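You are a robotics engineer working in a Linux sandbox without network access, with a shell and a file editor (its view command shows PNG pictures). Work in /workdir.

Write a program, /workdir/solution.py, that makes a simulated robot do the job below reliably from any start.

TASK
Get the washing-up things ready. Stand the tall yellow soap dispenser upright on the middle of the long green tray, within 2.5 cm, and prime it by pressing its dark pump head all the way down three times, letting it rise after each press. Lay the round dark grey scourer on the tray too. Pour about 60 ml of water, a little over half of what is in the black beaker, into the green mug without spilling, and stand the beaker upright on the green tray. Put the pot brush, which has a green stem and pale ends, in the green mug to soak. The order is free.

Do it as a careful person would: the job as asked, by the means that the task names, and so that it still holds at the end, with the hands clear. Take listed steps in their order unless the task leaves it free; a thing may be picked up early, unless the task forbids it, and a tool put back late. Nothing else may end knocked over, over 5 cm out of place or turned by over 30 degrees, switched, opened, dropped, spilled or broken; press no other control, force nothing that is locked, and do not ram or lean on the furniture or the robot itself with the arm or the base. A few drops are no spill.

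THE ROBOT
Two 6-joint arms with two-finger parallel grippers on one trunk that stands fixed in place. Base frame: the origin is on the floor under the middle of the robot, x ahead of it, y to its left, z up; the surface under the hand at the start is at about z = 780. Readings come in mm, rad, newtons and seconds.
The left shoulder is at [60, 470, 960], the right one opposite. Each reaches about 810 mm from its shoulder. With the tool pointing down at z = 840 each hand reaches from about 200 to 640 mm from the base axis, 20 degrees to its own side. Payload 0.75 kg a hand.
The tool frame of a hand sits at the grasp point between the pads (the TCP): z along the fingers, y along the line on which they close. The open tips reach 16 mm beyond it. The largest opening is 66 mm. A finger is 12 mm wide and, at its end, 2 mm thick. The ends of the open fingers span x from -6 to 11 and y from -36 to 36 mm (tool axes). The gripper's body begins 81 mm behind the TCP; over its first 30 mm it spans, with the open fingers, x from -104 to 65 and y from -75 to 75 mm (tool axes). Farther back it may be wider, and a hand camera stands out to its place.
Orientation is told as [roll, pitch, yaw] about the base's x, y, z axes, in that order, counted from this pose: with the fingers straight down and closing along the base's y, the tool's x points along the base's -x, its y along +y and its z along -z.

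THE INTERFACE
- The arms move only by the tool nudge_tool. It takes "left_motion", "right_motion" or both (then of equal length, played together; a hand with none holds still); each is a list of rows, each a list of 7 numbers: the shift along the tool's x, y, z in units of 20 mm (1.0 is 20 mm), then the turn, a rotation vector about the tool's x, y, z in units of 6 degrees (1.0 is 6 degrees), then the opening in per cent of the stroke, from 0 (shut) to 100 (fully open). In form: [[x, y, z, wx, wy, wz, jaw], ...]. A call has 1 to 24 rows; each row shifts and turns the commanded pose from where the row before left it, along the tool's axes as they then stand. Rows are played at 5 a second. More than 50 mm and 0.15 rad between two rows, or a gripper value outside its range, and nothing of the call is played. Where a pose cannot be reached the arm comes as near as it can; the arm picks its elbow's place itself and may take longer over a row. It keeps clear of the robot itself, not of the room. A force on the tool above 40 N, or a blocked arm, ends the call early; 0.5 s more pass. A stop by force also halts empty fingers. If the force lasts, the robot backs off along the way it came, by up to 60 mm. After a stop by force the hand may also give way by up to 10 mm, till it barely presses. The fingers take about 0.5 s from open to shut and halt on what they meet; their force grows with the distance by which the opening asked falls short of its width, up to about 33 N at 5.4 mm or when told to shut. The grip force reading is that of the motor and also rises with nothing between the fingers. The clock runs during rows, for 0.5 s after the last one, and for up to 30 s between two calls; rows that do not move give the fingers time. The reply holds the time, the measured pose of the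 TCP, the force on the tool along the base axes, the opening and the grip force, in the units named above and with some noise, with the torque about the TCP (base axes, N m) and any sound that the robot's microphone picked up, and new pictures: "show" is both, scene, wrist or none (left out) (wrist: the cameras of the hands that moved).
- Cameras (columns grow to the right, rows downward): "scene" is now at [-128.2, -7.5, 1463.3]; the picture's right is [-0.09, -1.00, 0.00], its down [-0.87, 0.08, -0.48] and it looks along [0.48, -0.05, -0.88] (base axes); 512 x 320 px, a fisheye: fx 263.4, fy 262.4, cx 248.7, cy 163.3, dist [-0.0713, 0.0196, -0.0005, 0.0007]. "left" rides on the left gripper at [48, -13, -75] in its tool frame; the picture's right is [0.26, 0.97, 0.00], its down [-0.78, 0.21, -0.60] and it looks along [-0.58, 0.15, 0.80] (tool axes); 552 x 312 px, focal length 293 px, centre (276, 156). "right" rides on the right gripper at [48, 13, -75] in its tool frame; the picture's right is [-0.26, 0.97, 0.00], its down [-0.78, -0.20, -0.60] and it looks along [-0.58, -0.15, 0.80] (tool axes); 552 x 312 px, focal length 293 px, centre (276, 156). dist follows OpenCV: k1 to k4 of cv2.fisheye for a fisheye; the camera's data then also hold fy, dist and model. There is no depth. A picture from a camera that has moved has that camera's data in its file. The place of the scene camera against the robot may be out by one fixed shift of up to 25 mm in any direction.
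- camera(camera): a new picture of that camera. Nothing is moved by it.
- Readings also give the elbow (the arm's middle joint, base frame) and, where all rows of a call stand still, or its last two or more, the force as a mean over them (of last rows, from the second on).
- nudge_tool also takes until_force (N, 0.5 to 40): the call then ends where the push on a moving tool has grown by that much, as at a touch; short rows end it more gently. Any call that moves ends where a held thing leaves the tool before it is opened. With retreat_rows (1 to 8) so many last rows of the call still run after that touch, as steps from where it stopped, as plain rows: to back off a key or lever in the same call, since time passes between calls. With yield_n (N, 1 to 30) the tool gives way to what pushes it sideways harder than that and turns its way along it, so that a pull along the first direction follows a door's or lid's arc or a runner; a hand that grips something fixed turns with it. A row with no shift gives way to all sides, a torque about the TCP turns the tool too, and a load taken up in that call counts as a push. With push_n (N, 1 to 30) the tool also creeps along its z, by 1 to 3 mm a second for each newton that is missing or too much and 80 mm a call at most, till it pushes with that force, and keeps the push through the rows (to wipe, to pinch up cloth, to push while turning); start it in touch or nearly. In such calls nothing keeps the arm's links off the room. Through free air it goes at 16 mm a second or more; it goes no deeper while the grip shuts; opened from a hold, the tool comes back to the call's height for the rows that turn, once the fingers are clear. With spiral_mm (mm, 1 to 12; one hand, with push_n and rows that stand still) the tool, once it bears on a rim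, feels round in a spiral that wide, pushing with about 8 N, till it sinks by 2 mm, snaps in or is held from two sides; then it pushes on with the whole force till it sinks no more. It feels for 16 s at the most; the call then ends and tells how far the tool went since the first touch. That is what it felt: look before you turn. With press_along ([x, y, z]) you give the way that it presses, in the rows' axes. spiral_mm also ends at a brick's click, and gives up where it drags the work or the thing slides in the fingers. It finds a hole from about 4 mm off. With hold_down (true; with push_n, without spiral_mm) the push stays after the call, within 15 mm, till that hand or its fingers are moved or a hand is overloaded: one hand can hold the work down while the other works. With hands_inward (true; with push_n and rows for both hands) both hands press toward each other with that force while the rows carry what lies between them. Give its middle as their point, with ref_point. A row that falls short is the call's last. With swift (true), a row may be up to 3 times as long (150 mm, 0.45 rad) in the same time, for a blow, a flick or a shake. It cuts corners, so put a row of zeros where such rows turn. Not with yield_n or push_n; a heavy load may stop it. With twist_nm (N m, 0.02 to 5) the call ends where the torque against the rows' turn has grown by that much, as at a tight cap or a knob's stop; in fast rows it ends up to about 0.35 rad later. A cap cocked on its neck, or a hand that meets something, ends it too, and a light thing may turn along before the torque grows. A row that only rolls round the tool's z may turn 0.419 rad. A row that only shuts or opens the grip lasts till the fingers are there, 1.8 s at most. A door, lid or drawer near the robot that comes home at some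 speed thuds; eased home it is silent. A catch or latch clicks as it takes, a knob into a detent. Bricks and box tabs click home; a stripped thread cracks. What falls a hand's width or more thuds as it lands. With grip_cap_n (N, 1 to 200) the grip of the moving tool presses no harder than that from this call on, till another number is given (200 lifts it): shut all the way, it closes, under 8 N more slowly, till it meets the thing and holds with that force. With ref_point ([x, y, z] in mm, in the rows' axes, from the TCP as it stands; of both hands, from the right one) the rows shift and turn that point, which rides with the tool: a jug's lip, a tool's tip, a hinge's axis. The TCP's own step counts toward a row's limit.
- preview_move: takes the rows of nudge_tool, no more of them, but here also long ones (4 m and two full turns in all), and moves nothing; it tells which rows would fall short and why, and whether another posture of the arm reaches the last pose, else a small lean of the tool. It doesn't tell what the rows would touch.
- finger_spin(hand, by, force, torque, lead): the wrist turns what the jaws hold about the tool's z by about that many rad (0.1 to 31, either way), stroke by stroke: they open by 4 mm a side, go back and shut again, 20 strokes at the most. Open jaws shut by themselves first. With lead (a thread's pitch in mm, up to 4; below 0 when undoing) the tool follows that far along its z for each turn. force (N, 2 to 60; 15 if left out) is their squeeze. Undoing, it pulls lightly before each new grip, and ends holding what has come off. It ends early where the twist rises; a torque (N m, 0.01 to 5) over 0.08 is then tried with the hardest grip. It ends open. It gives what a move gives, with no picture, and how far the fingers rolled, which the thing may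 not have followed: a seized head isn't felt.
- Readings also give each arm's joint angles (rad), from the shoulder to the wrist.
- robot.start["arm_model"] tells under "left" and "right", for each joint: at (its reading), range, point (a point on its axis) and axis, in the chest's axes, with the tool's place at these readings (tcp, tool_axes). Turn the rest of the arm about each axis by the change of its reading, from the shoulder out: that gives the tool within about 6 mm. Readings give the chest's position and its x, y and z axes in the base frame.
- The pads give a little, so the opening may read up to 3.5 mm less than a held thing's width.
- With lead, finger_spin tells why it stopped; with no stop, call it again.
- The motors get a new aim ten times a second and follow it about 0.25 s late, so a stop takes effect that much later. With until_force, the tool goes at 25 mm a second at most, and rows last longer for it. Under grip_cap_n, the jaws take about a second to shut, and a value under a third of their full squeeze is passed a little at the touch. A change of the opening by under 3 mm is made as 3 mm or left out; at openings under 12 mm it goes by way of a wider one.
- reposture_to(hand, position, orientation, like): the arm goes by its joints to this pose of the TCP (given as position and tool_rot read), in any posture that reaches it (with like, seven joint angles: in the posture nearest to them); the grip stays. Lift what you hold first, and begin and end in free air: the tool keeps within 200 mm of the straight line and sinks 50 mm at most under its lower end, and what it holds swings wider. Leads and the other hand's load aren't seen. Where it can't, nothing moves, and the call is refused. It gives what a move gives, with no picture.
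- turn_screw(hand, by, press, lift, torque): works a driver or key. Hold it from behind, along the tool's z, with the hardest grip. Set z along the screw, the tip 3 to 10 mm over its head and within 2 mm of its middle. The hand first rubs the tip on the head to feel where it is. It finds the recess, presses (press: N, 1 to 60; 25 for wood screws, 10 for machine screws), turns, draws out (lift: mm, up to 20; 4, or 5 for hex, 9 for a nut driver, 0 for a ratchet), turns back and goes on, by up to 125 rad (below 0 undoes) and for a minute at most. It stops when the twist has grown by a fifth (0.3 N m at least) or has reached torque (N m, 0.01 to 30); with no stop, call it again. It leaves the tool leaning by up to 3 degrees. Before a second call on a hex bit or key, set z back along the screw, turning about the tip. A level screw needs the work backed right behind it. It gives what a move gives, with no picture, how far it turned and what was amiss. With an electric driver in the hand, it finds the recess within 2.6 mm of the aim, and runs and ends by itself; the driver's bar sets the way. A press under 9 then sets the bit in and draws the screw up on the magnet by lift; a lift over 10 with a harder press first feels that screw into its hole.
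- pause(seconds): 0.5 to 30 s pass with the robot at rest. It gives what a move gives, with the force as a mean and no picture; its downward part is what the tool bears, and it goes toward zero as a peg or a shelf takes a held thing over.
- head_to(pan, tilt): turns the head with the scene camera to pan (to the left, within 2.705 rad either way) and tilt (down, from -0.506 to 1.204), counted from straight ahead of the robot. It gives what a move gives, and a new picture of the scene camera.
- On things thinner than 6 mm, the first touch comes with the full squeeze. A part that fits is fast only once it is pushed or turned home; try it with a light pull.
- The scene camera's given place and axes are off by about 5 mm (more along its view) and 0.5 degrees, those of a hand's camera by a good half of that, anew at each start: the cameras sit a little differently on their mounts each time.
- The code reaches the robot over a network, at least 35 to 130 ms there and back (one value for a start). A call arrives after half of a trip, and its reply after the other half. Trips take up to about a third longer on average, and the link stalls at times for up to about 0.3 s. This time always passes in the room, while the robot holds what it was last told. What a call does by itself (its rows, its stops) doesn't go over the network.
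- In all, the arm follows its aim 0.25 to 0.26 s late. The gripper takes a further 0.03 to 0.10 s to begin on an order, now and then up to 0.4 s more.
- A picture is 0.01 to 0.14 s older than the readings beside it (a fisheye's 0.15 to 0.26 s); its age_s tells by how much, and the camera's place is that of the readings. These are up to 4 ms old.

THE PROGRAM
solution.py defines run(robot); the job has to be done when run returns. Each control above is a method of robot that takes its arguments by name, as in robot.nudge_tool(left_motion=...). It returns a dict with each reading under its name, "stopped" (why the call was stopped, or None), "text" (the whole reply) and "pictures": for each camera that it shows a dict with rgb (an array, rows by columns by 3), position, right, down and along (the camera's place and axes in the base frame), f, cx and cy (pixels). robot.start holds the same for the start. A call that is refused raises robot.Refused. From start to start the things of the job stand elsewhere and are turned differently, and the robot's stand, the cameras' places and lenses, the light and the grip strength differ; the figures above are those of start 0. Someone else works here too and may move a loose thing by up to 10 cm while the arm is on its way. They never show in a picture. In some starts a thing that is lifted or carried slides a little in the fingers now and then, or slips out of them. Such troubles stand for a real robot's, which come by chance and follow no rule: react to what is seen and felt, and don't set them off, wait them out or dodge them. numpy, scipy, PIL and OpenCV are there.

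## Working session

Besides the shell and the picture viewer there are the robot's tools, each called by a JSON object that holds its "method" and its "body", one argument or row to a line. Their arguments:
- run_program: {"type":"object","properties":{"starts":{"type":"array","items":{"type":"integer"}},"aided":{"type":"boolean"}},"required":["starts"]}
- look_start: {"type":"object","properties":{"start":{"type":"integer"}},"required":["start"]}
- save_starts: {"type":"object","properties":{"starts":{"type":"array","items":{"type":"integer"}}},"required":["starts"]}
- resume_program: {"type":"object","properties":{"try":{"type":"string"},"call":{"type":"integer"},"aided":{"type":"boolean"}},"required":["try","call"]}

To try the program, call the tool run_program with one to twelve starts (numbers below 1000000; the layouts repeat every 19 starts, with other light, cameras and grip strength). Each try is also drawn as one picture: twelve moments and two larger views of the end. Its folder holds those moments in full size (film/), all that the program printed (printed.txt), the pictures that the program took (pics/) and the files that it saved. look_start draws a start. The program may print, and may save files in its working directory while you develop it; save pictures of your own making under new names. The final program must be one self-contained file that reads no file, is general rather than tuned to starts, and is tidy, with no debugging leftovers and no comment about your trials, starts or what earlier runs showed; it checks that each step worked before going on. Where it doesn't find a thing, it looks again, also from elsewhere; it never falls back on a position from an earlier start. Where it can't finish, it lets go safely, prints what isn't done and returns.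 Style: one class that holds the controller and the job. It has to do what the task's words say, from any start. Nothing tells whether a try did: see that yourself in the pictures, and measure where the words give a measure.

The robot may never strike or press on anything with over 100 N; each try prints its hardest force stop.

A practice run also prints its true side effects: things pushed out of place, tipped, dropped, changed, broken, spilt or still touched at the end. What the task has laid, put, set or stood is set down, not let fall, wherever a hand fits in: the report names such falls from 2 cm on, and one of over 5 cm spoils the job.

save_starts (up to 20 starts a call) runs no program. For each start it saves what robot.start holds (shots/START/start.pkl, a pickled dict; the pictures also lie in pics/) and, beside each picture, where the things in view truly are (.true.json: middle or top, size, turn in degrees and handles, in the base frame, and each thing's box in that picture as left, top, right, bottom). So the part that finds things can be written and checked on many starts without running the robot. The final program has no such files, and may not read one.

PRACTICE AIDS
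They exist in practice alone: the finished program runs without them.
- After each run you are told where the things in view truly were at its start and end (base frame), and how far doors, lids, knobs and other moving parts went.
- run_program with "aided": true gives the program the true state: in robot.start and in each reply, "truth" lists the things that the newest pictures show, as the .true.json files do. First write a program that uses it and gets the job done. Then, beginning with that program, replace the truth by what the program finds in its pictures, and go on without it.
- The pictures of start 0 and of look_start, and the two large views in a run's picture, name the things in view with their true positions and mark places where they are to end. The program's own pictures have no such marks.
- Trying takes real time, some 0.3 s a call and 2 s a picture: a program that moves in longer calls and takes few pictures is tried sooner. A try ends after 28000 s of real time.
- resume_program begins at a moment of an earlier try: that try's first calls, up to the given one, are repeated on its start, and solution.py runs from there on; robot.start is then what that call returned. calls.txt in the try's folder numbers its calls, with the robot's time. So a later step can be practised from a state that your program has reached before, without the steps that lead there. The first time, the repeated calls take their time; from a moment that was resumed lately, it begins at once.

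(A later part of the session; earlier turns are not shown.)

```bash
cd /workdir; cat src/p1_head.py src/p2_geom.py src/p3_shapes.py src/p3b_class.py
```

```text
"""Get the washing-up things ready.

The places of the things and the errors of the cameras and joints are kept in one Kalman filter,
which is fed by fitting the things' outlines to every picture. Grasps, set-downs and the pour are
chosen from many candidates by reach and clearance, and are played as joint paths that allow for
the joints' sag and friction. Lengths are in mm and angles in rad.
"""
import collections
import contextlib
import itertools
from types import SimpleNamespace

import cv2
import numpy as np
from scipy import ndimage
from scipy.sparse import csgraph
from scipy.spatial.transform import Rotation

X, Y, Z = range(3)
DEG = np.pi / 180

# The robot.
HANDS = ("left", "right")
SIDE = {"left": 1, "right": -1}
OTHER = {"left": "right", "right": "left"}
SHOULDER = {"left": np.array([60.0, 470, 960]), "right": np.array([60.0, -470, 960])}
UPPER_ARM, FOREARM, HAND, ELBOW_SET = 305.9, 300.0, 199.7, 0.1967
JOINT_LOW = np.array([-3.054, -1.815, 0.035, -3.054, 0.06, -3.054])  # the wrist is never straightened
JOINT_HIGH = np.array([3.054, 1.222, 3.107, 3.054, 2.199, 3.054])
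FRICTION = np.array([0.2, 0.4, 0.5, 0.2, 0.28, 0.25]) * DEG
FRICTION_BY_REACH = np.array([0, 0.74, 0, 0, 0, 0]) * DEG / 500
SAG_BY_REACH = np.array([0, 1.42, 0.37, 0, 0, 0]) * DEG / 500
TRIM_RANGE = np.array([[[-3], [-0.3]], [[3], [1.5]]]) * DEG  # of the sag and the friction learnt on the way
OPENING = 66.0
HEAD_TILT = 0.82
PLATFORM = np.array([156.0, 848])  # the x and z of the upper front edge of the robot's body
EYE = np.array([48.0, -13, -74])  # the left hand's camera, in the tool frame
PAD = 3.5  # the middle of the fingertips, along the tool's x
TIP = np.array([8.0, 0, 16])  # the lower edge of the shut fingertips, in the tool frame
# Balls (x, y, z, radius) in the tool frame that cover the open fingers and the rest of the hand.
HAND_BALLS = np.array([(x, side * y, z, r) for side in (-1, 1) for x, y, z, r in
                       [(3.5, 36, 10, 6), (4, 39, -8, 9), (5, 44, -30, 15), (4, 48, -58, 22)]]
                      + [(0, y, -95, 20) for y in (-58, -30, 0, 30, 58)]
                      + [(-82, 0, -104, 27), (-48, 0, -108, 29), (46, -12, -92, 20), (46, 12, -92, 20),
                         (0, 0, -128, 42), (0, 0, -165, 40), (0, 0, -200, 38)])
# The outlines of the open fingertips as the left hand's camera sees them, in the tool frame.
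FINGER_EDGES = np.array([[(21.2, -33, -17.9), (9.1, -33, 15.9), (-1.3, -33, 15.9), (-3.5, -33, -9.2)],
                         [(-7.3, 33, -10.0), (-1.9, 33, 16.6), (8.5, 33, 16.7), (20.3, 33, -21.3)]])
# What the open fingers hide from the left hand's camera, in units of its focal length.
FINGER_OUTLINES = [np.array([(-1.2, -0.27), (-0.29, -0.345), (-0.29, -0.16), (-0.89, 0.8), (-1.2, 0.8)]),
                   np.array([(0.31, -0.19), (1.2, 0.26), (1.2, 0.8), (0.37, 0.8), (0.235, -0.05)])]

# The table and the things on it.
TABLE = 780.0
WORK_AREA = (200, 720), (-570, 480)  # the ranges of x and y
FLOOR = 4.0  # the thickness of the tray's, the mug's and the beaker's floor
# The colours of things against the table's wood, as mixtures of normal distributions:
# weight, then the middle and the spread of (redness, greenness, lightness).
COLOURS = {
    "wood": [(0.45, (-0.02, 0.02, 0.11), (0.035, 0.045, 0.1)), (0.36, (0.02, 0, -0.1), (0.035, 0.045, 0.12)),
             (0.13, (0.04, 0, -0.59), (0.06, 0.06, 0.25)), (0.06, (-0.08, 0, 0.28), (0.04, 0.05, 0.14))],
    "other": [(1.0, (-0.1, 0, -0.3), (0.4, 0.4, 0.8))],
    "yellow": [(0.6, (-0.13, 0.43, -0.12), (0.05, 0.08, 0.23)), (0.32, (-0.01, 0.31, -0.61), (0.06, 0.11, 0.22)),
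               (0.08, (-0.26, 0.56, -0.66), (0.07, 0.1, 0.34))],
    "green": [(0.48, (-0.44, 0.49, -0.1), (0.055, 0.06, 0.24)), (0.32, (-0.33, 0.35, -0.07), (0.06, 0.07, 0.25)),
              (0.11, (-0.34, 0.54, -0.9), (0.17, 0.16, 0.35)), (0.09, (-0.13, 0.2, -0.4), (0.07, 0.08, 0.21))],
    "black": [(0.44, (-0.23, 0.04, -1.42), (0.07, 0.14, 0.45)), (0.38, (-0.06, -0.03, -1.07), (0.09, 0.08, 0.31)),
              (0.18, (-0.34, 0.42, -1.32), (0.06, 0.14, 0.31))],
    "grey": [(0.72, (-0.26, -0.02, -0.45), (0.04, 0.04, 0.2)), (0.17, (-0.14, -0.05, -0.74), (0.07, 0.05, 0.4)),
             (0.11, (-0.32, 0.18, -0.74), (0.04, 0.1, 0.32))],
    "pale": [(0.77, (-0.3, -0.01, 0.45), (0.04, 0.04, 0.13)), (0.23, (-0.23, 0, 0.05), (0.08, 0.07, 0.25))],
    "stem": [(0.6, (-0.77, 0.97, -0.38), (0.14, 0.19, 0.2)), (0.4, (-1.06, 1.32, -0.6), (0.21, 0.24, 0.29))],
}


def turn(axis, angle):
    """Homogeneous rotations about a coordinate axis."""
    angle = np.asarray(angle, float)
    out = np.zeros(angle.shape + (4, 4)) + np.eye(4)
    i, j = (axis + 1) % 3, (axis + 2) % 3
    out[..., i, i] = out[..., j, j] = np.cos(angle)
    out[..., j, i] = np.sin(angle)
    out[..., i, j] = -np.sin(angle)
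    return out


def shift(x, y=None, z=None):
    """Homogeneous translations, from vectors or from their three components."""
    offset = np.asarray(x, float) if y is None else np.stack(np.broadcast_arrays(x, y, z), -1)
    out = np.zeros(offset.shape[:-1] + (4, 4)) + np.eye(4)
    out[..., :3, 3] = offset
    return out


def from_vector(vector):
    """Poses from (shift, rotation vector)."""
    out = shift(vector[..., :3])
    out[..., :3, :3] = Rotation.from_rotvec(vector[..., 3:]).as_matrix()
    return out


def to_vector(pose):
    return np.concatenate([pose[..., :3, 3], Rotation.from_matrix(pose[..., :3, :3]).as_rotvec()], -1)


def place_of(pose):
    return pose[..., :3, 3]


def transform(pose, points):
    return points @ np.swapaxes(pose[..., :3, :3], -1, -2) + pose[..., None, :3, 3]


def unit(vector):
    return vector / (np.linalg.norm(vector, axis=-1, keepdims=True) + 1e-9)


def excess(value, limit, scale):
    """Squared overshoot of a limit, in units of scale."""
    return (np.maximum(value - limit, 0) / scale) ** 2


def aimed(point, azimuth, dip):
    """Tool poses at point that close level and point along azimuth, dip below the horizon."""
    return shift(point) @ turn(Z, azimuth) @ turn(Y, np.pi / 2 + np.asarray(dip))


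def bearing(hand, point):
    offset = point - SHOULDER[hand]
    return np.arctan2(offset[..., Y], offset[..., X])


def links(hand, joints):
    """Poses of the elbow, the wrist and the tool."""
    q, sign = np.moveaxis(joints, -1, 0), -SIDE[hand]
    elbow = shift(SHOULDER[hand]) @ turn(Z, sign * q[0]) @ turn(Y, q[1] + ELBOW_SET) @ shift(0, 0, UPPER_ARM)
    wrist = elbow @ turn(Y, q[2] - ELBOW_SET) @ shift(0, 0, FOREARM)
    return elbow, wrist, wrist @ turn(Z, sign * q[3]) @ turn(Y, q[4]) @ turn(Z, sign * q[5]) @ shift(0, 0, HAND)


def forward(hand, joints):
    return links(hand, joints)[2]


def inverse(hand, tool):
    """Joint angles for tool poses, always with the wrist bent the same way; NaN if too far."""
    wrist = place_of(tool) - HAND * tool[..., :3, Z] - SHOULDER[hand]
    span = np.linalg.norm(wrist, axis=-1)
    waist = np.arctan2(wrist[..., Y], wrist[..., X])
    with np.errstate(invalid="ignore"):
        lean = np.arccos(wrist[..., Z] / span)
        upper = lean - np.arccos((UPPER_ARM ** 2 + span ** 2 - FOREARM ** 2) / (2 * UPPER_ARM * span))
        fore = lean + np.arccos((FOREARM ** 2 + span ** 2 - UPPER_ARM ** 2) / (2 * FOREARM * span))
    rest = turn(Y, -fore) @ turn(Z, -waist) @ tool
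    sign = -SIDE[hand]
    return np.stack(np.broadcast_arrays(
        sign * waist, upper - ELBOW_SET, fore - upper + ELBOW_SET,
        sign * np.arctan2(rest[..., Y, Z], rest[..., X, Z]), np.arccos(np.clip(rest[..., Z, Z], -1, 1)),
        sign * np.arctan2(rest[..., Z, Y], -rest[..., Z, X])), -1)


def strain(joints):
    """The cost of postures that stretch the arm, straighten the wrist, lean far back or near a joint's end."""
    return (excess(-joints[..., 2], -0.85, 0.22) + excess(-joints[..., 4], -0.42, 0.13) + excess(-joints[..., 1], 0.4, 0.1)
            + excess(np.maximum(joints - JOINT_HIGH, JOINT_LOW - joints).max(-1), -0.2, 0.1))


def between(start, end, spacing=12.0):
    """Poses along the straight way from start (left out) to end."""
    step = to_vector(np.linalg.inv(start) @ end)
    count = int(max(np.linalg.norm(step[:3]) / spacing, np.linalg.norm(step[3:]) / 0.06)) + 1
    return start @ from_vector(np.outer(np.arange(1, count + 1) / count, step))


def refine(path, spacing):
    """A joint path with points put in, so that no joint steps farther than spacing."""
    pieces = [np.linspace(a, b, int(np.abs(b - a).max() / spacing) + 2)[1:] for a, b in zip(path, path[1:])]
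    return np.vstack([path[:1], *pieces])


def lathe(*rings):
    """Points on a round body, from rings (radius, height)."""
    angles = np.linspace(0, 2 * np.pi, 48, endpoint=False)
    return np.array([(r * np.cos(a), r * np.sin(a), z) for r, z in rings for a in angles])


def slab(*layers, middle=0.0):
    """Points on a block, from layers (half length, half width, corner radius, height)."""
    return np.array([(middle + sx * (x - r + r * np.cos(a)), sy * (y - r + r * np.sin(a)), z)
                     for x, y, r, z in layers for sx in (-1, 1) for sy in (-1, 1)
                     for a in np.linspace(0, np.pi / 2, 5)])


def bar(half_length, half_width, bottom, top, middle=0.0):
    """Points on a level bar with rounded edges."""
    return slab(*[(half_length - inset, half_width - inset, 3.5 - inset, z) for inset, z in
                  [(3, bottom), (0, bottom + 3), (0, top - 3), (3, top)]], middle=middle)


def part(points, colour, use="find, fit"):
    """A convex part; its outline serves to "find" the thing, see it from "near", "fit" it finely or tell its "turn"."""
    return SimpleNamespace(points=points, colour=colour, use=use)


# Each thing's parts, in a frame at the middle of its foot.
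PARTS = {
    "tray": [part(slab((118, 43, 16.7, 0), (120, 47.5, 20.7, 16)), "green", "find, fit, turn")],
    "dispenser": [part(lathe((27.1, 0), (27.1, 148.6)), "yellow"),
                  part(lathe((27.1, 148.6), (11.8, 192.4)), "yellow", "find, fit, near"),
                  part(lathe((11.8, 192.4), (12.5, 215)), None),
                  part(bar(30.5, 9.5, 239.5, 251, middle=17.5), "black", "near, turn")],
    "mug": [part(lathe((31.7, 0), (39.8, 95)), "green"),
            part(slab((17, 4.5, 2, 70), (17, 4.5, 2, 79), middle=51), "green", "turn"),
            part(slab((4, 4.5, 2, 28), (4, 4.5, 2, 72), middle=64), "green", "turn")],
    "beaker": [part(lathe((25.2, 0), (31.8, 85)), "black")],
    "brush": [part(slab((18, 10.5, 3, 0), (19.2, 15, 3, 7), (19.2, 15, 3, 15), (17, 14, 3, 17.5)), "pale", "find, fit, turn"),
              part(lathe((5.9, 18.4), (6.5, 103)), "stem", "find"),
              part(bar(18, 7.2, 103, 118), "pale", "find, turn")],
    "scourer": [part(lathe((20.3, 0), (26.6, 8), (26.6, 18), (15.5, 26)), "grey")],
}
# A brush that has fallen over is a shape of its own; LYING is its foot in a frame under its middle.
BRUSHES = ("brush", "fallen brush")
LYING = shift(-59, 0, 15.5) @ turn(Y, 94 * DEG)
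PARTS["fallen brush"] = [part(transform(LYING @ turn(Z, np.pi / 2), piece.points), piece.colour, "find, fit, turn")
                         for piece in PARTS["brush"]]
# The contrast from which a fit is taken for a thing that is being looked for.
SURE = {"tray": 0.6, "dispenser": 0.5, "mug": 0.55, "beaker": 0.5, "brush": 0.6, "scourer": 0.8, "fallen brush": 0.5}
HEIGHT = {name: max(piece.points[:, Z].max() for piece in parts) for name, parts in PARTS.items()}
# Upright cylinders (x, radius, bottom, top) that cover each thing.
COLUMNS = {
    "tray": [],
    "dispenser": [(0, 28, 0, 165), (0, 20, 165, 190), (0, 13, 190, 251), (20, 12, 239, 251), (38, 12, 239, 251)],
    "mug": [(0, 40, 0, 95), (55, 15, 20, 82)],
    "beaker": [(0, 32, 0, 85)],
    "brush": [(0, 25, 0, 19), (0, 7, 19, 103), (0, 21, 103, 118)],
    "scourer": [(0, 27, 0, 26)],
    "fallen brush": [(-50, 21, 0, 30), (-17, 16, 0, 19), (17, 16, 0, 17), (51, 20, 0, 15)],
}
# The inside of the vessels: the radius at the table's height and at the rim.
INSIDE = {"beaker": (22.8, 29.4), "mug": (29.2, 37.3)}
# How the water differs from a vessel's wall in (redness, greenness, lightness).
WATER_SHADE = {"beaker": (0, 0, 1), "mug": (0.5, -1, 0)}

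# How things are held: the height of the fingers' aim and how far the TCP stays short of it, the dips of the
# tool that will do, the opening that is read in the hold, that for letting go, and the leeway in setting down.
GRASPS = {name: SimpleNamespace(height=height, short=short, dips=np.radians(dips), width=width, release=release,
                                leeway=leeway)
          for name, height, short, dips, width, release, leeway in [
              ("dispenser", 199, -2, [3, 9, 15, 21], 22.3, 66, 8),
              ("beaker", 39, 4, [26, 33, 40, 47, 54], 53.5, 66, 4),
              ("brush", 110, -12, [38, 52, 66, 80], 14.9, 36, 3),
              ("scourer", 16, 8, [32, 40, 48, 58, 70, 82], 53, 63, 3),
              ("fallen brush", 110, 11, [4, 14, 24, 34], 35, 54, 3)]}
AZIMUTHS = np.arange(-72, 73, 12) * DEG  # of the tool, counted from the line from the shoulder
VIEW_DIP = 60 * DEG
STAND_OFF = 65.0
CARRY_HEIGHT = 35.0  # things are carried low where there is room, so that a slip does little harm
HOVER_HEIGHT = 45.0
SLIDE = 25.0  # how far down a thing is taken to have slid when the opening has changed
LIFTING_REACH = 560.0  # from the shoulder; farther out, the arm is slow to lift the heavy dispenser
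TRAY_HALF = np.array([120, 47.5])
TRAY_END = 77.0  # from the tray's middle to the places of the beaker and the scourer
RELAY_COST = (5.0, 3.0)  # of a second move, for things that can fall over and for the scourer
HOPELESS = 20.0  # the cost from which a plan is not tried
PORTION = 60.0
POUR_GAP = 11.0
POUR_RATES = 9 * DEG, 15 * DEG  # down and up, in a row
POUR_LEAD = 11.7 * DEG  # how far a brisk pour tips beyond the tilt that would leave the rest in the beaker
POUR_SIDES = np.arange(-75, 76, 25) * DEG
PUMP_TRAVEL = 14.0
PRESSES = 3
MOST_FAILURES = 6
MOST_ROUNDS = 30

# What the filter estimates, and how far each may be out at first.
TURN_DOUBT = 0.3
DOUBT = {
    "scene": [15, 15, 15] + [0.6 * DEG] * 3,
    **{hand: [2, 2, 4] + [0.4 * DEG] * 3 for hand in HANDS},
    **{hand + " joints": np.array([1.5, 1.3, 1.6, 2.5, 2.5, 2.5]) * DEG for hand in HANDS},
    "picture": [0.7, 0.7, 0.7] + [0.15 * DEG] * 3,
    "table": [3],
    **{name: [40, 40, TURN_DOUBT] for name in PARTS if name != "fallen brush"},
}
ENDS = np.cumsum([len(spread) for spread in DOUBT.values()])
SLOT = {key: slice(end - len(DOUBT[key]), end) for key, end in zip(DOUBT, ENDS)}
SLOT["fallen brush"] = SLOT["brush"]


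def inner_radius(vessel, height):
    return np.interp(height, (0, HEIGHT[vessel]), INSIDE[vessel])


def volume(vessel, level):
    """The water in an upright vessel, in ml."""
    low, high = inner_radius(vessel, FLOOR), inner_radius(vessel, level)
    return np.pi * (level - FLOOR) * (low * low + low * high + high * high) / 3000


def brim_tilt(millilitres):
    """The tilt at which the beaker holds just so much."""
    tilts = np.linspace(90, 0, 46)[:, None] * DEG
    heights = np.linspace(FLOOR, HEIGHT["beaker"], 81)
    radii = inner_radius("beaker", heights)
    shore = np.clip((radii[-1] - (heights[-1] - heights) / np.tan(tilts + 1e-6)) / radii, -1, 1)
    wet = radii ** 2 * (np.arccos(shore) - shore * np.sqrt(1 - shore ** 2))
    return np.interp(millilitres, wet.mean(1) * np.ptp(heights) / 1000, tilts[:, 0])


def pouring(mug, heading, tilt, gap):
    """Poses of the beaker, tipped toward heading, with its lip over the mug and its wall gap above the rim."""
    slope = 85.6 * DEG - tilt
    height = np.minimum(42 * np.tan(slope), HEIGHT["beaker"] * np.sin(slope)) + gap / np.maximum(np.cos(slope), 0.5)
    return (shift(mug) @ shift(0, 0, HEIGHT["mug"] + height) @ turn(Z, heading) @ turn(Y, tilt)
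            @ shift(-31, 0, -HEIGHT["beaker"]))


def beside(mug, heading, height):
    """Poses of the upright beaker next to the mug, from which it tips toward heading."""
    return shift(mug) @ turn(Z, heading) @ shift(-100, 0, height)


def holds_on(name):
    """Tool poses on a thing, one for each dip, in a frame at its foot whose x is the tool's azimuth."""
    grasp = GRASPS[name]
    return aimed([0, 0, grasp.height], 0, grasp.dips) @ shift(-PAD, 0, -grasp.short)


def beyond_rim(tray, points):
    """How far outside the tray's rim points lie, seen from above; negative inside."""
    over = np.abs(transform(np.linalg.inv(tray), points)[..., :2]) - TRAY_HALF
    return np.linalg.norm(np.maximum(over, 0), axis=-1) + np.minimum(over.max(-1), 0)


def nearness(gap):
    """A cost that sets in as a gap narrows, and rises steeply once it is gone."""
    return excess(-gap, -25, 25) + excess(-gap, 0, 4)


def project(view, camera, points):
    """The pixels and depths of points, seen from a camera pose."""
    local = (points - camera[..., None, :3, 3]) @ camera[..., :3, :3]
    depth = local[..., Z]
    flat = local[..., :2] / np.maximum(depth, 1)[..., None]
    if view.fisheye is not None:
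        radius = np.hypot(flat[..., :1], flat[..., 1:]) + 1e-9
        angle = np.arctan(radius)
        flat = flat * (angle * np.polyval([*view.fisheye[::-1], 1], angle * angle) / radius)
    return flat * view.focal + view.centre, depth


def pick(image, pixels):
    """The image's values at the nearest pixels; beyond the border, the border's."""
    columns = np.clip(pixels[..., 0] + 0.5, 0, image.shape[1] - 1).astype(int)
    rows = np.clip(pixels[..., 1] + 0.5, 0, image.shape[0] - 1).astype(int)
    return image[rows, columns]


def profile(image, pixels, normals, offsets):
    """The image's values along the normals through pixels, smoothed sideways."""
    total = 0
    for side in (-1, 0, 1):
        grid = (pixels + side * normals[:, ::-1] * [1, -1])[:, None] + normals[:, None] * offsets[:, None]
        total = total + cv2.remap(image, grid.astype(np.float32), None, cv2.INTER_LINEAR,
                                  borderMode=cv2.BORDER_REPLICATE)
    return total / 3


def hull_of(camera, points):
    """The corners of a convex body's outline, in order; None if it is mostly behind the camera."""
    local = (points - place_of(camera)) @ camera[:3, :3]
    ahead = local[:, Z] > 10
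    if ahead.mean() < 0.6:
        return None
    flat = np.float32(1000 * local[ahead, :2] / local[ahead, 2:])
    return points[ahead][cv2.convexHull(flat, returnPoints=False)[:, 0]]


def rim_points(camera, corners, spacing):
    """Points spaced along an outline as it is seen (in rad), with its outward normals."""
    rays = corners - place_of(camera)
    ranges = np.linalg.norm(rays, axis=1)
    onward = np.roll(rays, -1, 0)
    lengths = np.linalg.norm(unit(onward) - unit(rays), axis=1) + 1e-9
    starts = np.cumsum(lengths) - lengths
    count = int(lengths.sum() / spacing) + 3
    marks = (np.arange(count) + 0.5) * lengths.sum() / count
    side = np.searchsorted(starts, marks) - 1
    share = (marks - starts[side]) / lengths[side]
    share = share * ranges[side] / (share * ranges[side] + (1 - share) * np.roll(ranges, -1)[side])
    return corners[side] + share[:, None] * (onward - rays)[side], unit(np.cross(onward, rays))[side]


def within(camera, corners, points):
    """Whether points are seen inside an outline."""
    rays = corners - place_of(camera)
    return np.all(unit(points - place_of(camera)) @ unit(np.cross(np.roll(rays, -1, 0), rays)).T < 0.004, 1)


TURNS = np.arange(36) * 10 * DEG
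RELIEF_STEP = 12.0
RELIEF_LEVELS = np.arange(15) * RELIEF_STEP
RELIEF_GRID = np.arange(204, 900, RELIEF_STEP), np.arange(-660, 661, RELIEF_STEP)


class Setback(Exception):
    """A step did not work; the job looks again and goes on from what it then finds."""


class WashingUp:
    """The controller and the job."""

    def __init__(self, robot):
        self.robot, self.readings = robot, robot.start
        self.state = np.zeros(ENDS[-1])
        self.doubt = np.diag(np.concatenate(list(DOUBT.values())) ** 2)
        self.things = {name: SimpleNamespace(found=False, doubtful=False, dropped=False, hand=None, grip=None,
                                             lift=0.0, votes=None) for name in PARTS if name in DOUBT}
        self.arms = {hand: SimpleNamespace(command=None, sliding=np.zeros(6), trim=np.zeros((2, 6)), bare_trim=None,
                                           stopped=False, jaw=100.0, width=None, release=None, seen_from=np.zeros(6))
                     for hand in HANDS}
        self.wood = {}
        self.cells = np.array([(x, y, TABLE) for x in RELIEF_GRID[X] for y in RELIEF_GRID[Y]])
        self.clear = np.zeros((len(RELIEF_LEVELS), len(self.cells)), bool)
        self.blocked = self.clear.copy()
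        self.relief = np.where((self.cells[:, X] < 600) & (np.abs(self.cells[:, Y]) < 450), 0.0, 1.0)
        self.room = None
        self.in_mug, self.gauged, self.pours, self.presses = 0.0, True, 0, 0
        self.ready, self.task, self.failures = False, None, collections.Counter()
        self.random = np.random.default_rng(0)

    def balls(self, hand, joints, load=False):
        """Centres and radii of balls that cover the fingers, the hand and the arm, and with load what is held."""
        elbow, wrist, tool = links(hand, joints + self.joint_errors(hand))
        shares = np.linspace(0, 1, 7)[1:, None]
        elbow, wrist = place_of(elbow)[..., None, :], place_of(wrist)[..., None, :]
        centres = [transform(tool, HAND_BALLS[:, :3]), wrist + shares * (elbow - wrist),
                   elbow + shares[:3] * (SHOULDER[hand] - elbow)]
        radii = [HAND_BALLS[:, 3], [36] * 9]
        name = load and self.held_by(hand)
        if name:
            body = np.array([(x, 0, z, radius) for x, radius, bottom, top in COLUMNS[name]
                             for z in np.arange(bottom + min(0.6 * radius, (top - bottom) / 2), top, radius)])
            centres.append(transform(tool @ self.things[name].grip, body[:, :3]))
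            radii.append(body[:, 3])
        return np.concatenate(centres, -2), np.concatenate(radii)
```

```bash
cd /workdir; cat src/p4_see.py
```

```text
    # Seeing

    def table_top(self):
        return TABLE + self.state[SLOT["table"]][0]

    def stance(self, name, state=None):
        """The pose of a thing's foot."""
        state, thing = self.state if state is None else state, self.things[name]
        if thing.hand:
            return self.tool(thing.hand) @ thing.grip
        x, y, yaw = state[SLOT[name]]
        return shift(x, y, TABLE + state[SLOT["table"]][0] + thing.lift) @ turn(Z, yaw)

    def forget(self, key, spread):
        """Untie a part of the state from the rest, with a new doubt."""
        slot = SLOT[key]
        self.doubt[slot, :] = self.doubt[:, slot] = 0
        self.doubt[slot, slot] = np.diag(np.square(spread))

    def camera_pose(self, view, state):
        pose = view.given @ from_vector(state[..., SLOT[view.camera]] + state[..., SLOT["picture"]])
        if view.camera == "scene":
            return pose
        return self.misreading(view.camera, view.joints, state[..., SLOT[view.camera + " joints"]]) @ pose

    def camera_slopes(self, view, state):
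        """How the camera shifts and turns, in its own axes, with each part of the state."""
        moved = self.camera_pose(view, state + 1e-4 * np.eye(len(state)))
        return to_vector(np.linalg.inv(self.camera_pose(view, state)) @ moved).T / 1e-4

    def take(self, camera):
        """A new picture, with the likelihood of each colour at each pixel."""
        picture = self.robot.camera(camera=camera)["pictures"][camera]
        given = shift(picture["position"])
        left, _, right = np.linalg.svd(np.column_stack([picture["right"], picture["down"], picture["along"]]))
        given[:3, :3] = left @ right
        view = SimpleNamespace(camera=camera, given=given, rgb=picture["rgb"].astype(np.float32),
                               focal=np.array([picture["f"], picture.get("fy", picture["f"])]),
                               centre=np.array([picture["cx"], picture["cy"]]) - 0.5, fisheye=picture.get("dist"),
                               joints=None if camera == "scene" else self.joints(camera))
        red, green, blue = np.moveaxis(np.log(cv2.GaussianBlur(view.rgb, (0, 0), 0.6) + 8), -1, 0)
        view.shades = np.dstack([red - green, 2.25 * green - blue - 1.25 * red, (red + green + blue) / 3])
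        self.cover(view, self.state)
        eye = self.camera_pose(view, self.state)
        steep = unit(place_of(eye) - self.cells)[:, Z] > 0.42
        bare, depth = project(view, eye, self.cells[steep & (self.relief < 1)])
        bare = bare[(depth > 0) & (pick(view.owner, bare) < 0) & (pick(view.depth, bare) > 0)]
        if len(bare) > 40 or camera not in self.wood:
            self.wood[camera] = np.median(pick(view.shades, bare), 0) if len(bare) else self.wood["scene"]
        odds = {colour: sum(weight / np.prod(spread) * np.exp(-0.5 * np.sum(
            ((view.shades - self.wood[camera] - middle) / spread) ** 2, -1)) for weight, middle, spread in mixture)
            for colour, mixture in COLOURS.items()}
        view.colours = {colour: np.float32(odds[colour] / sum(
            (odds[rival] for rival in {colour, "wood", "green", "other"}), 1e-30)) for colour in odds}
        return view

    def sight_fingers(self, hand):
        """Find where a hand's camera sits on its mount, from where it shows the open fingertips."""
        view, tool, mirror = self.take(hand), self.read_pose(hand), np.array([1, SIDE[hand], 1])
        starts, ends = FINGER_EDGES[:, :-1, None], FINGER_EDGES[:, 1:, None]
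        points = starts + np.linspace(0.15, 0.85, 6)[:, None] * (ends - starts)
        outward = unit(np.cross(ends - starts, starts - EYE))
        seat = np.zeros(3)
        for step, counts, gap in ((1, (6, 6, 13), 1.2), (0.25, (6, 6, 8), 0.5)):
            seats = seat + step * np.array(list(itertools.product(*[range(-count, count + 1) for count in counts])))
            inner, outer = (pick(view.shades[..., 2], project(view, view.given @ shift(seats), transform(
                tool, mirror * (points + side * outward).reshape(-1, 3)))[0]) for side in (-gap, gap))
            contrast = np.clip(outer - inner, -0.2, 0.4).mean(1)
            seat = np.average(seats, 0, np.maximum(contrast - contrast.max() + 0.04, 0))
        if contrast.max() > 0.25:
            self.state[SLOT[hand]][:3] = seat
            self.forget(hand, [0.7, 0.7, 1] + DOUBT[hand][3:])

    def cover(self, view, state):
        """Paint which thing or arm is expected in front at each pixel, and how far away."""
        camera, patches = self.camera_pose(view, state), []
        for name, thing in self.things.items():
            for piece in PARTS[name] if thing.found and not thing.doubtful else []:
                pixels, depth = project(view, camera, transform(self.stance(name, state), piece.points))
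                if np.mean(depth > 10) >= 0.6:
                    patches.append((1e4 if name == "tray" else depth[depth > 10].mean(), list(PARTS).index(name),
                                    cv2.convexHull(np.float32(pixels[depth > 10]))))
        circle = np.column_stack([np.cos(np.arange(12) * np.pi / 6), np.sin(np.arange(12) * np.pi / 6)])
        for hand in set(HANDS) - {view.camera}:
            centres, radii = self.balls(hand, self.joints(hand))
            for pixel, depth, radius in zip(*project(view, camera, centres), radii):
                if depth > 2 * radius:
                    patches.append((depth, len(PARTS), pixel + circle * (radius + 14) * view.focal / depth))
        for outline in FINGER_OUTLINES if view.camera in HANDS else []:
            patches.append((0, len(PARTS), outline * [SIDE[view.camera], 1] * view.focal + view.centre))
        view.depth = np.full(view.rgb.shape[:2], 2e4, np.float32)
        view.owner = np.full(view.rgb.shape[:2], -1, np.float32)
        for depth, number, outline in sorted(patches, key=lambda patch: -patch[0]):
            outline = np.int32(np.clip(outline.reshape(-1, 2), -5000, 5000).round())
            for image, value in ((view.depth, depth), (view.owner, number)):
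                cv2.fillConvexPoly(image, outline, float(value))
                cv2.polylines(image, [outline], True, float(value), 3 if depth else 12)
        view.depth[:2] = view.depth[-2:] = view.depth[:, :2] = view.depth[:, -2:] = 0

    def in_sight(self, view, name, pixels, depth):
        """Whether points of a thing can show; the mug does not show against the tray, which has its colour."""
        front, owner, names = pick(view.depth, pixels), pick(view.owner, pixels), list(PARTS)
        visible = (depth > 20) & (front > 0) & ((owner == names.index(name)) | (front > depth))
        return visible & (owner != names.index("tray")) if name == "mug" else visible

    def outline(self, view, camera, name, stance, use, count):
        """About count points on a thing's outline: a list of (colour, points, normals, middle)."""
        hulls = [(piece, hull_of(camera, transform(stance, piece.points))) for piece in PARTS[name]]
        hulls = [(piece, corners) for piece, corners in hulls if corners is not None]
        chosen = [(piece, corners) for piece, corners in hulls if use in piece.use]
        length = sum(np.linalg.norm(np.diff(unit(corners - place_of(camera)), axis=0), axis=1).sum()
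                     for _, corners in chosen)
        found = []
        for piece, corners in chosen:
            points, normals = rim_points(camera, corners, max(min(length, 1.8) / count, 1.5 / view.focal[0]))
            free = np.ones(len(points), bool)
            for other, other_corners in hulls:
                if other is not piece and (use != "turn" or other.use != use):
                    free &= ~within(camera, other_corners, points)
            if free.any():
                found.append((piece.colour, points[free], normals[free], transform(stance, piece.points).mean(0)))
        return found

    def match(self, view, cameras, name, stance, offsets=np.zeros(3), use="find"):
        """How well a thing fits the picture, for several cameras or offsets: (contrast, share in sight)."""
        camera = cameras.reshape(-1, 4, 4)[0]
        total = seen = np.zeros(np.broadcast_shapes(cameras.shape[:-2], offsets.shape[:-1]))
        count = 0
        for colour, points, normals, middle in self.outline(view, camera, name, stance, use, 44):
            if colour is None:
                continue
            gap = np.maximum(2.5, 1.3 * np.linalg.norm(points - place_of(camera), axis=1) / view.focal[0])[:, None]
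            room = np.sum((points - middle) * normals, 1, keepdims=True)
            inward = np.minimum(np.where(np.arange(len(points))[:, None] % 2, gap, 3 * gap), 0.8 * room)
            outward = np.where(np.arange(len(points))[:, None] % 2, 1.2 * gap, 3 * gap)
            inner, depth = project(view, cameras, points - inward * normals + offsets[..., None, :])
            outer, _ = project(view, cameras, points + outward * normals + offsets[..., None, :])
            visible = self.in_sight(view, name, inner, depth) & self.in_sight(view, name, outer, depth)
            contrast = pick(view.colours[colour], inner) - pick(view.colours[colour], outer)
            total, seen, count = total + np.sum(contrast * visible, -1), seen + visible.sum(-1), count + len(points)
        count = np.clip(count, 1, 50)
        return total / np.maximum(seen, 0.35 * count), np.minimum(seen / count, 1)

    def search(self, view, camera, name, stance, reach, step, turns=(0,), use="find"):
        """The best fit of a thing near a stance: (contrast, share in sight, stance)."""
        ticks = np.arange(-(reach // step), reach // step + 1) * step
        offsets = np.array([(x, y, 0) for x in ticks for y in ticks], float)
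        best = (-1, 0, stance)
        for angle in turns:
            turned = stance @ turn(Z, angle)
            contrast, share = self.match(view, camera, name, turned, offsets, use)
            index = np.argmax(contrast - 0.03 * np.linalg.norm(offsets, axis=1) / reach)
            if contrast[index] > best[0]:
                best = (contrast[index], share[index], shift(offsets[index]) @ turned)
        return best

    def hunt(self, view, camera, name, middles, reach, use="find"):
        """The best fit of a thing anywhere near some points."""
        sweep = {"tray": 180, "fallen brush": 360}.get(name, 0)
        coarse, fine = (np.arange(0, sweep, 15) * DEG, np.arange(-9, 10, 3) * DEG) if sweep else ((0,), (0,))
        step = 14 if name == "tray" else 4 if use == "near" else 7
        starts = [shift(x, y, self.table_top()) @ turn(Z, self.state[SLOT[name]][2]) for x, y in middles]
        fits = sorted((self.search(view, camera, name, start, reach, step, coarse, use) for start in starts),
                      key=lambda fit: -fit[0])
        return max((self.search(view, camera, name, fit[2], 12, 3, fine, use) for fit in fits[:3]), key=lambda fit: fit[0])

    def align(self, view):
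        """A state near the estimate in which the known things roughly fit the picture."""
        slopes = self.camera_slopes(view, self.state)
        spread = slopes @ self.doubt @ slopes.T
        if np.sqrt(np.trace(spread[3:, 3:])) < 1.2 * DEG:
            return self.state.copy()
        root, camera = np.linalg.cholesky(spread), self.camera_pose(view, self.state)
        best = np.zeros((1, 6))
        for count, scatter in ((5000, 1.15), (1500, 0.4), (1000, 0.2), (700, 0.1), (500, 0.05)):
            tries = np.vstack([best, self.random.choice(best, count) + scatter * self.random.normal(size=(count, 6))])
            cameras = camera @ from_vector(tries @ root.T)
            score = -0.012 * np.sum(tries ** 2, 1)
            for name in self.known():
                contrast, share = self.match(view, cameras, name, self.stance(name))
                score += contrast * np.sqrt(share)
            best = tries[np.argsort(-score)[:count // 100]]
        return self.state + self.doubt @ slopes.T @ np.linalg.solve(spread, root @ best[0])

    def standing(self):
        return [name for name, thing in self.things.items() if thing.found and not thing.hand]

    def known(self):
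        return [name for name in self.standing() if not self.things[name].doubtful]

    def rename(self, name, shape):
        """Note that a thing now has another shape."""
        self.things[shape] = self.things.pop(name)
        return shape

    def settle(self, name, stance, spread):
        """Note that a thing now stands about there."""
        thing = self.things[name]
        yaw = np.arctan2(stance[Y, X], stance[X, X])
        thing.votes = 0.25 * np.cos(TURNS - yaw) ** 9 * thing.found
        thing.found, thing.doubtful, thing.hand, thing.lift = True, False, None, 0.0
        for base in {"tray": (), "brush": ("tray", "mug")}.get(name, ("tray",)):
            if self.things[base].found and self.rests_on(base, place_of(stance), 0):
                thing.lift = FLOOR
        self.state[SLOT[name]] = *place_of(stance)[:2], yaw
        self.forget(name, [spread, spread, TURN_DOUBT])

    def rests_on(self, base, point, margin):
        if base == "tray":
            return beyond_rim(self.stance(base), point[None])[0] < -margin
        return np.linalg.norm((point - place_of(self.stance(base)))[:2]) < INSIDE[base][0] - margin

    def track(self, view, camera, name):
        """The stance in which a picture shows a thing, where it is expected or round about; else None."""
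        expected = self.stance(name)
        near = np.linalg.norm(place_of(camera - expected) - [0, 0, HEIGHT[name]]) < 210
        use = "near" if near and name == "dispenser" else "find"
        if self.match(view, camera, name, expected, use=use)[1] < 0.25:
            return None
        contrast, _, stance = self.search(view, camera, name, expected, 7.5, 1.5, use=use)
        if contrast < 0.75 and unit(place_of(camera) - place_of(expected))[Z] > 0.35:
            better, share, elsewhere = self.hunt(view, camera, name, [place_of(expected)[:2]], 120, use)
            margin = 0.1 if near and 12 < np.linalg.norm(place_of(elsewhere - expected)) < 40 else 0.2
            if better > max(contrast + margin, 0.9 * SURE[name]) and share > 0.4:
                self.settle(name, elsewhere, 20)
                return elsewhere
        return stance if contrast > 0.6 * SURE[name] - 0.05 else None

    def discover(self, view, camera, name):
        """Search the whole table for a thing, a lost brush in either shape: (its shape, its stance or None)."""
        lost = self.things[name].found
        if lost and view.camera == "scene":
            return name, None
        middles = list(itertools.product(*[np.arange(low + 85, high, 175) for low, high in WORK_AREA]))
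        (contrast, share, stance), shape = max(((self.hunt(view, camera, shape, middles, 91), shape) for shape in (
            BRUSHES if lost and name in BRUSHES else [name])), key=lambda choice: choice[0][0])
        if contrast < SURE[shape] or share < 0.5:
            return name, None
        self.settle(self.rename(name, shape), stance, 40)
        return shape, stance

    def watch_grip(self, view, name):
        """Note it if a picture shows that a held thing has slid down or swung in the fingers."""
        thing, camera = self.things[name], self.camera_pose(view, self.state)
        tool, swings = self.tool(thing.hand), np.arange(-18, 19, 3) * DEG
        offsets = np.array(list(itertools.product(range(-6, 7, 3), range(-6, 7, 3), range(-48, 4, 3))))
        contrast, share = np.stack([self.match(view, camera, name, tool @ turn(Y, swing) @ thing.grip, offsets)
                                    for swing in swings], 1)
        fit = contrast * np.sqrt(share) - 0.1 * np.abs(swings)[:, None] + 0.0005 * offsets[:, Z]
        swing, offset = np.unravel_index(fit.argmax(), fit.shape)
        if fit.max() > max(fit[len(swings) // 2, offsets[:, Z] > -4].max() + 0.12, 0.4):
            thing.grip = np.linalg.inv(tool) @ shift(0, 0, offsets[offset, Z]) @ tool @ turn(Y, swings[swing]) @ thing.grip

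    def vote_on_turn(self, view, guess, name):
        """Weigh how a thing is turned, by its handle, nozzle or long side."""
        thing, camera, slot = self.things[name], self.camera_pose(view, guess), SLOT[name].stop - 1
        foot = shift(place_of(self.stance(name, guess)))
        weight = min(1, 300 / np.linalg.norm(place_of(foot) - place_of(camera)))
        fits = np.array([self.match(view, camera, name, foot @ turn(Z, angle), use="turn") for angle in TURNS])
        thing.votes += weight * (fits[:, 0] - 0.15) * np.sqrt(fits[:, 1])
        best = TURNS[thing.votes.argmax()]
        agreement = np.cos(best - guess[slot])
        if name in ("mug", "dispenser") or (agreement if name == "fallen brush" else abs(agreement)) < 0.95:
            self.state[slot] = guess[slot] = best
            self.doubt[slot, :] = self.doubt[:, slot] = 0
            self.doubt[slot, slot] = TURN_DOUBT ** 2

    def find_edges(self, view, colour, pixels, normals, reach):
        """How far along the normals the picture's edges lie, and how clear they are (0 to 1)."""
        offsets = np.arange(-reach - 1.5, reach + 1.6, 0.5)
        shades = profile(view.shades, pixels, normals, offsets) * [1.5, 0.9, 0.6]
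        strength = np.linalg.norm(shades[:, 6:] - shades[:, :-6], axis=2)
        if colour:
            likeness = profile(view.colours[colour], pixels, normals, offsets)
            strength *= 0.5 + np.clip(likeness[:, :-6] - likeness[:, 6:], -0.3, 1)
        offsets = offsets[3:-3]
        best = np.argmax(strength * np.exp(-0.5 * (offsets / reach) ** 2), 1)
        across = profile(view.rgb, pixels + normals * offsets[best, None], normals, np.arange(-2.5, 2.6, 0.5))
        inner, outer = across[:, :2].mean(1, keepdims=True), across[:, -2:].mean(1, keepdims=True)
        blend = np.clip(np.sum((across - outer) * (inner - outer), 2) / (np.sum((inner - outer) ** 2, 2) + 1), 0, 1)
        return offsets[best] + blend.sum(1) / 2 - 2.57, np.clip(strength[np.arange(len(best)), best] / 0.25, 0, 1)

    def edge_equations(self, view, guess, name, slopes, reach):
        """What a thing's edges say about the state: (slopes, misses, weights), in pixels."""
        camera, stance = self.camera_pose(view, guess), self.stance(name, guess)
        equations = []
        for colour, points, normals, _ in self.outline(view, camera, name, stance, "fit", 160):
            pixels, depth = project(view, camera, points)
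            nudged = [project(view, camera, points + 0.1 * way)[0] - pixels
                      for way in (*np.eye(3), np.cross(normals, unit(points - place_of(camera))), normals)]
            across = unit(nudged[3][:, ::-1] * [1, -1])
            across *= np.sign(np.sum(across * nudged[4], 1, keepdims=True))
            visible = np.all([self.in_sight(view, name, pixels + side * across, depth) for side in (-3, 3)], 0)
            if not visible.any():
                continue
            pull = np.column_stack([np.sum(step * across, 1) / 0.1 for step in nudged[:3]])
            rows = -np.hstack([pull @ camera[:3, :3], np.cross(points - place_of(camera), pull) @ camera[:3, :3]]) @ slopes
            rows[:, SLOT["table"]] = pull[:, 2:]
            rows[:, SLOT[name]][:, :2] = pull[:, :2]
            if name in ("tray", *BRUSHES):
                rows[:, SLOT[name]][:, 2] = np.cross(points - place_of(stance), pull)[:, Z]
            misses, clarity = self.find_edges(view, colour, pixels, across, reach)
            weights = clarity ** 2 / (0.45 ** 2 + (0.35 * view.focal[0] / depth) ** 2)
            equations.append((rows[visible], misses[visible], weights[visible]))
        if not equations:
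            return np.zeros((0, len(guess))), np.zeros(0), np.zeros(0)
        rows, misses, weights = (np.concatenate(column) for column in zip(*equations))
        return rows, misses, weights * min(0.35, 16 / len(rows))

    def fit_outlines(self, view, guess, names):
        """Update the filter from the edges of these things."""
        prior = np.linalg.inv(self.doubt)
        for reach in (4, 3, 2, 2) if view.camera == "scene" else (8, 6, 4, 3, 2):
            slopes = self.camera_slopes(view, guess)
            rows, misses, weights = (np.concatenate(column) for column in zip(
                *[self.edge_equations(view, guess, name, slopes, reach) for name in names]))
            step = np.zeros(len(guess))
            for _ in range(4):
                trusted = rows.T * weights / (1 + ((misses - rows @ step) / (0.4 * reach)) ** 2)
                knowledge = prior + trusted @ rows
                step = np.linalg.solve(knowledge, trusted @ misses + prior @ (self.state - guess))
            guess = guess + step
        self.state, self.doubt = guess, np.linalg.inv(knowledge)

    def carve(self, view):
        """Lower the relief of the clutter wherever the picture shows wood or a known thing beyond it."""
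        pixels, depth = project(view, self.camera_pose(view, self.state), self.cells + RELIEF_LEVELS[:, None, None] * [0, 0, 1])
        owner, front = pick(view.owner, pixels), pick(view.depth, pixels)
        wood = pick(cv2.blur(view.colours["wood"], (3, 3)), pixels) > 0.5
        open_view = (depth > 30) & (front > depth)
        self.clear |= open_view & np.where(owner < 0, wood, owner < len(PARTS))
        self.blocked |= open_view & (owner < 0) & ~wood
        solid = np.cumprod(self.blocked & ~self.clear, 0)
        self.relief = solid.sum(0) * RELIEF_LEVELS[1]
        self.room = None

    def look(self, camera):
        """Take a picture and learn from it; the view's "seen" names the things that it showed."""
        self.state[SLOT["picture"]] = 0
        self.forget("picture", np.multiply(DOUBT["picture"], 0.3 if camera == "scene" else 1))
        drift = np.zeros(len(self.state))
        if camera in HANDS:
            arm = self.arms[camera]
            drift[SLOT[camera + " joints"]] = 0.15 * DEG * min(1, np.linalg.norm(self.joints(camera) - arm.seen_from))
            arm.seen_from = self.joints(camera)
        for name in self.things:
            drift[SLOT[name]] = 0.3, 0.3, 0.1 * DEG
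        self.doubt += np.diag(drift ** 2)
        view = self.take(camera)
        guess, view.seen = self.align(view), []
        known = self.known()
        for name in known + [name for name, thing in self.things.items() if name not in known and not thing.hand]:
            self.cover(view, guess)
            eye = self.camera_pose(view, guess)
            name, stance = (name, self.track(view, eye, name)) if name in known else self.discover(view, eye, name)
            if stance is not None:
                view.seen.append(name)
                guess[SLOT[name]] = *place_of(stance)[:2], self.state[SLOT[name]][2]
                if any("turn" in piece.use for piece in PARTS[name]):
                    self.vote_on_turn(view, guess, name)
        if view.seen:
            self.cover(view, guess)
            self.fit_outlines(view, guess, view.seen)
            self.cover(view, self.state)
            self.carve(view)
        for hand in HANDS:
            if self.held_by(hand) and hand != camera:
                self.watch_grip(view, self.held_by(hand))
        return view

    def water_in(self, view, vessel):
        """The ml of water that a picture shows in a vessel, or None if the water's edge is not clear."""
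        camera = np.linalg.inv(self.stance(vessel)) @ self.camera_pose(view, self.state)
        eye, rim = place_of(camera), HEIGHT[vessel]
        angles = np.arctan2(-eye[Y], -eye[X]) + np.linspace(-1, 1, 31)
        ring = np.column_stack([np.cos(angles), np.sin(angles), 0 * angles])
        shade = view.shades @ np.float32(WATER_SHADE[vessel])
        levels, steps = np.arange(FLOOR, rim - 10, 0.25), []
        for level in levels:
            points = ring * inner_radius(vessel, level) + [0, 0, level]
            pixels, depth = project(view, camera, points)
            through = points + (eye - points) * (rim - level) / (eye[Z] - level)
            visible = self.in_sight(view, vessel, pixels, depth) & (np.hypot(*through.T[:2]) < INSIDE[vessel][1] - 3)
            across = profile(shade, pixels, unit(project(view, camera, points + ring)[0] - pixels), np.array([-1, 1]))
            steps.append(np.clip(across[:, 0] - across[:, 1], -0.2, 0.8)[visible].sum() / max(visible.sum(), 15))
        steps = np.array(steps)
        peak = (steps > 0.7 * steps.max()) & (np.abs(levels - levels[steps.argmax()]) < 6)
        if steps.max() < 0.1:
            return None
        return volume(vessel, np.average(levels[peak], weights=steps[peak] - 0.7 * steps.max()))
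```

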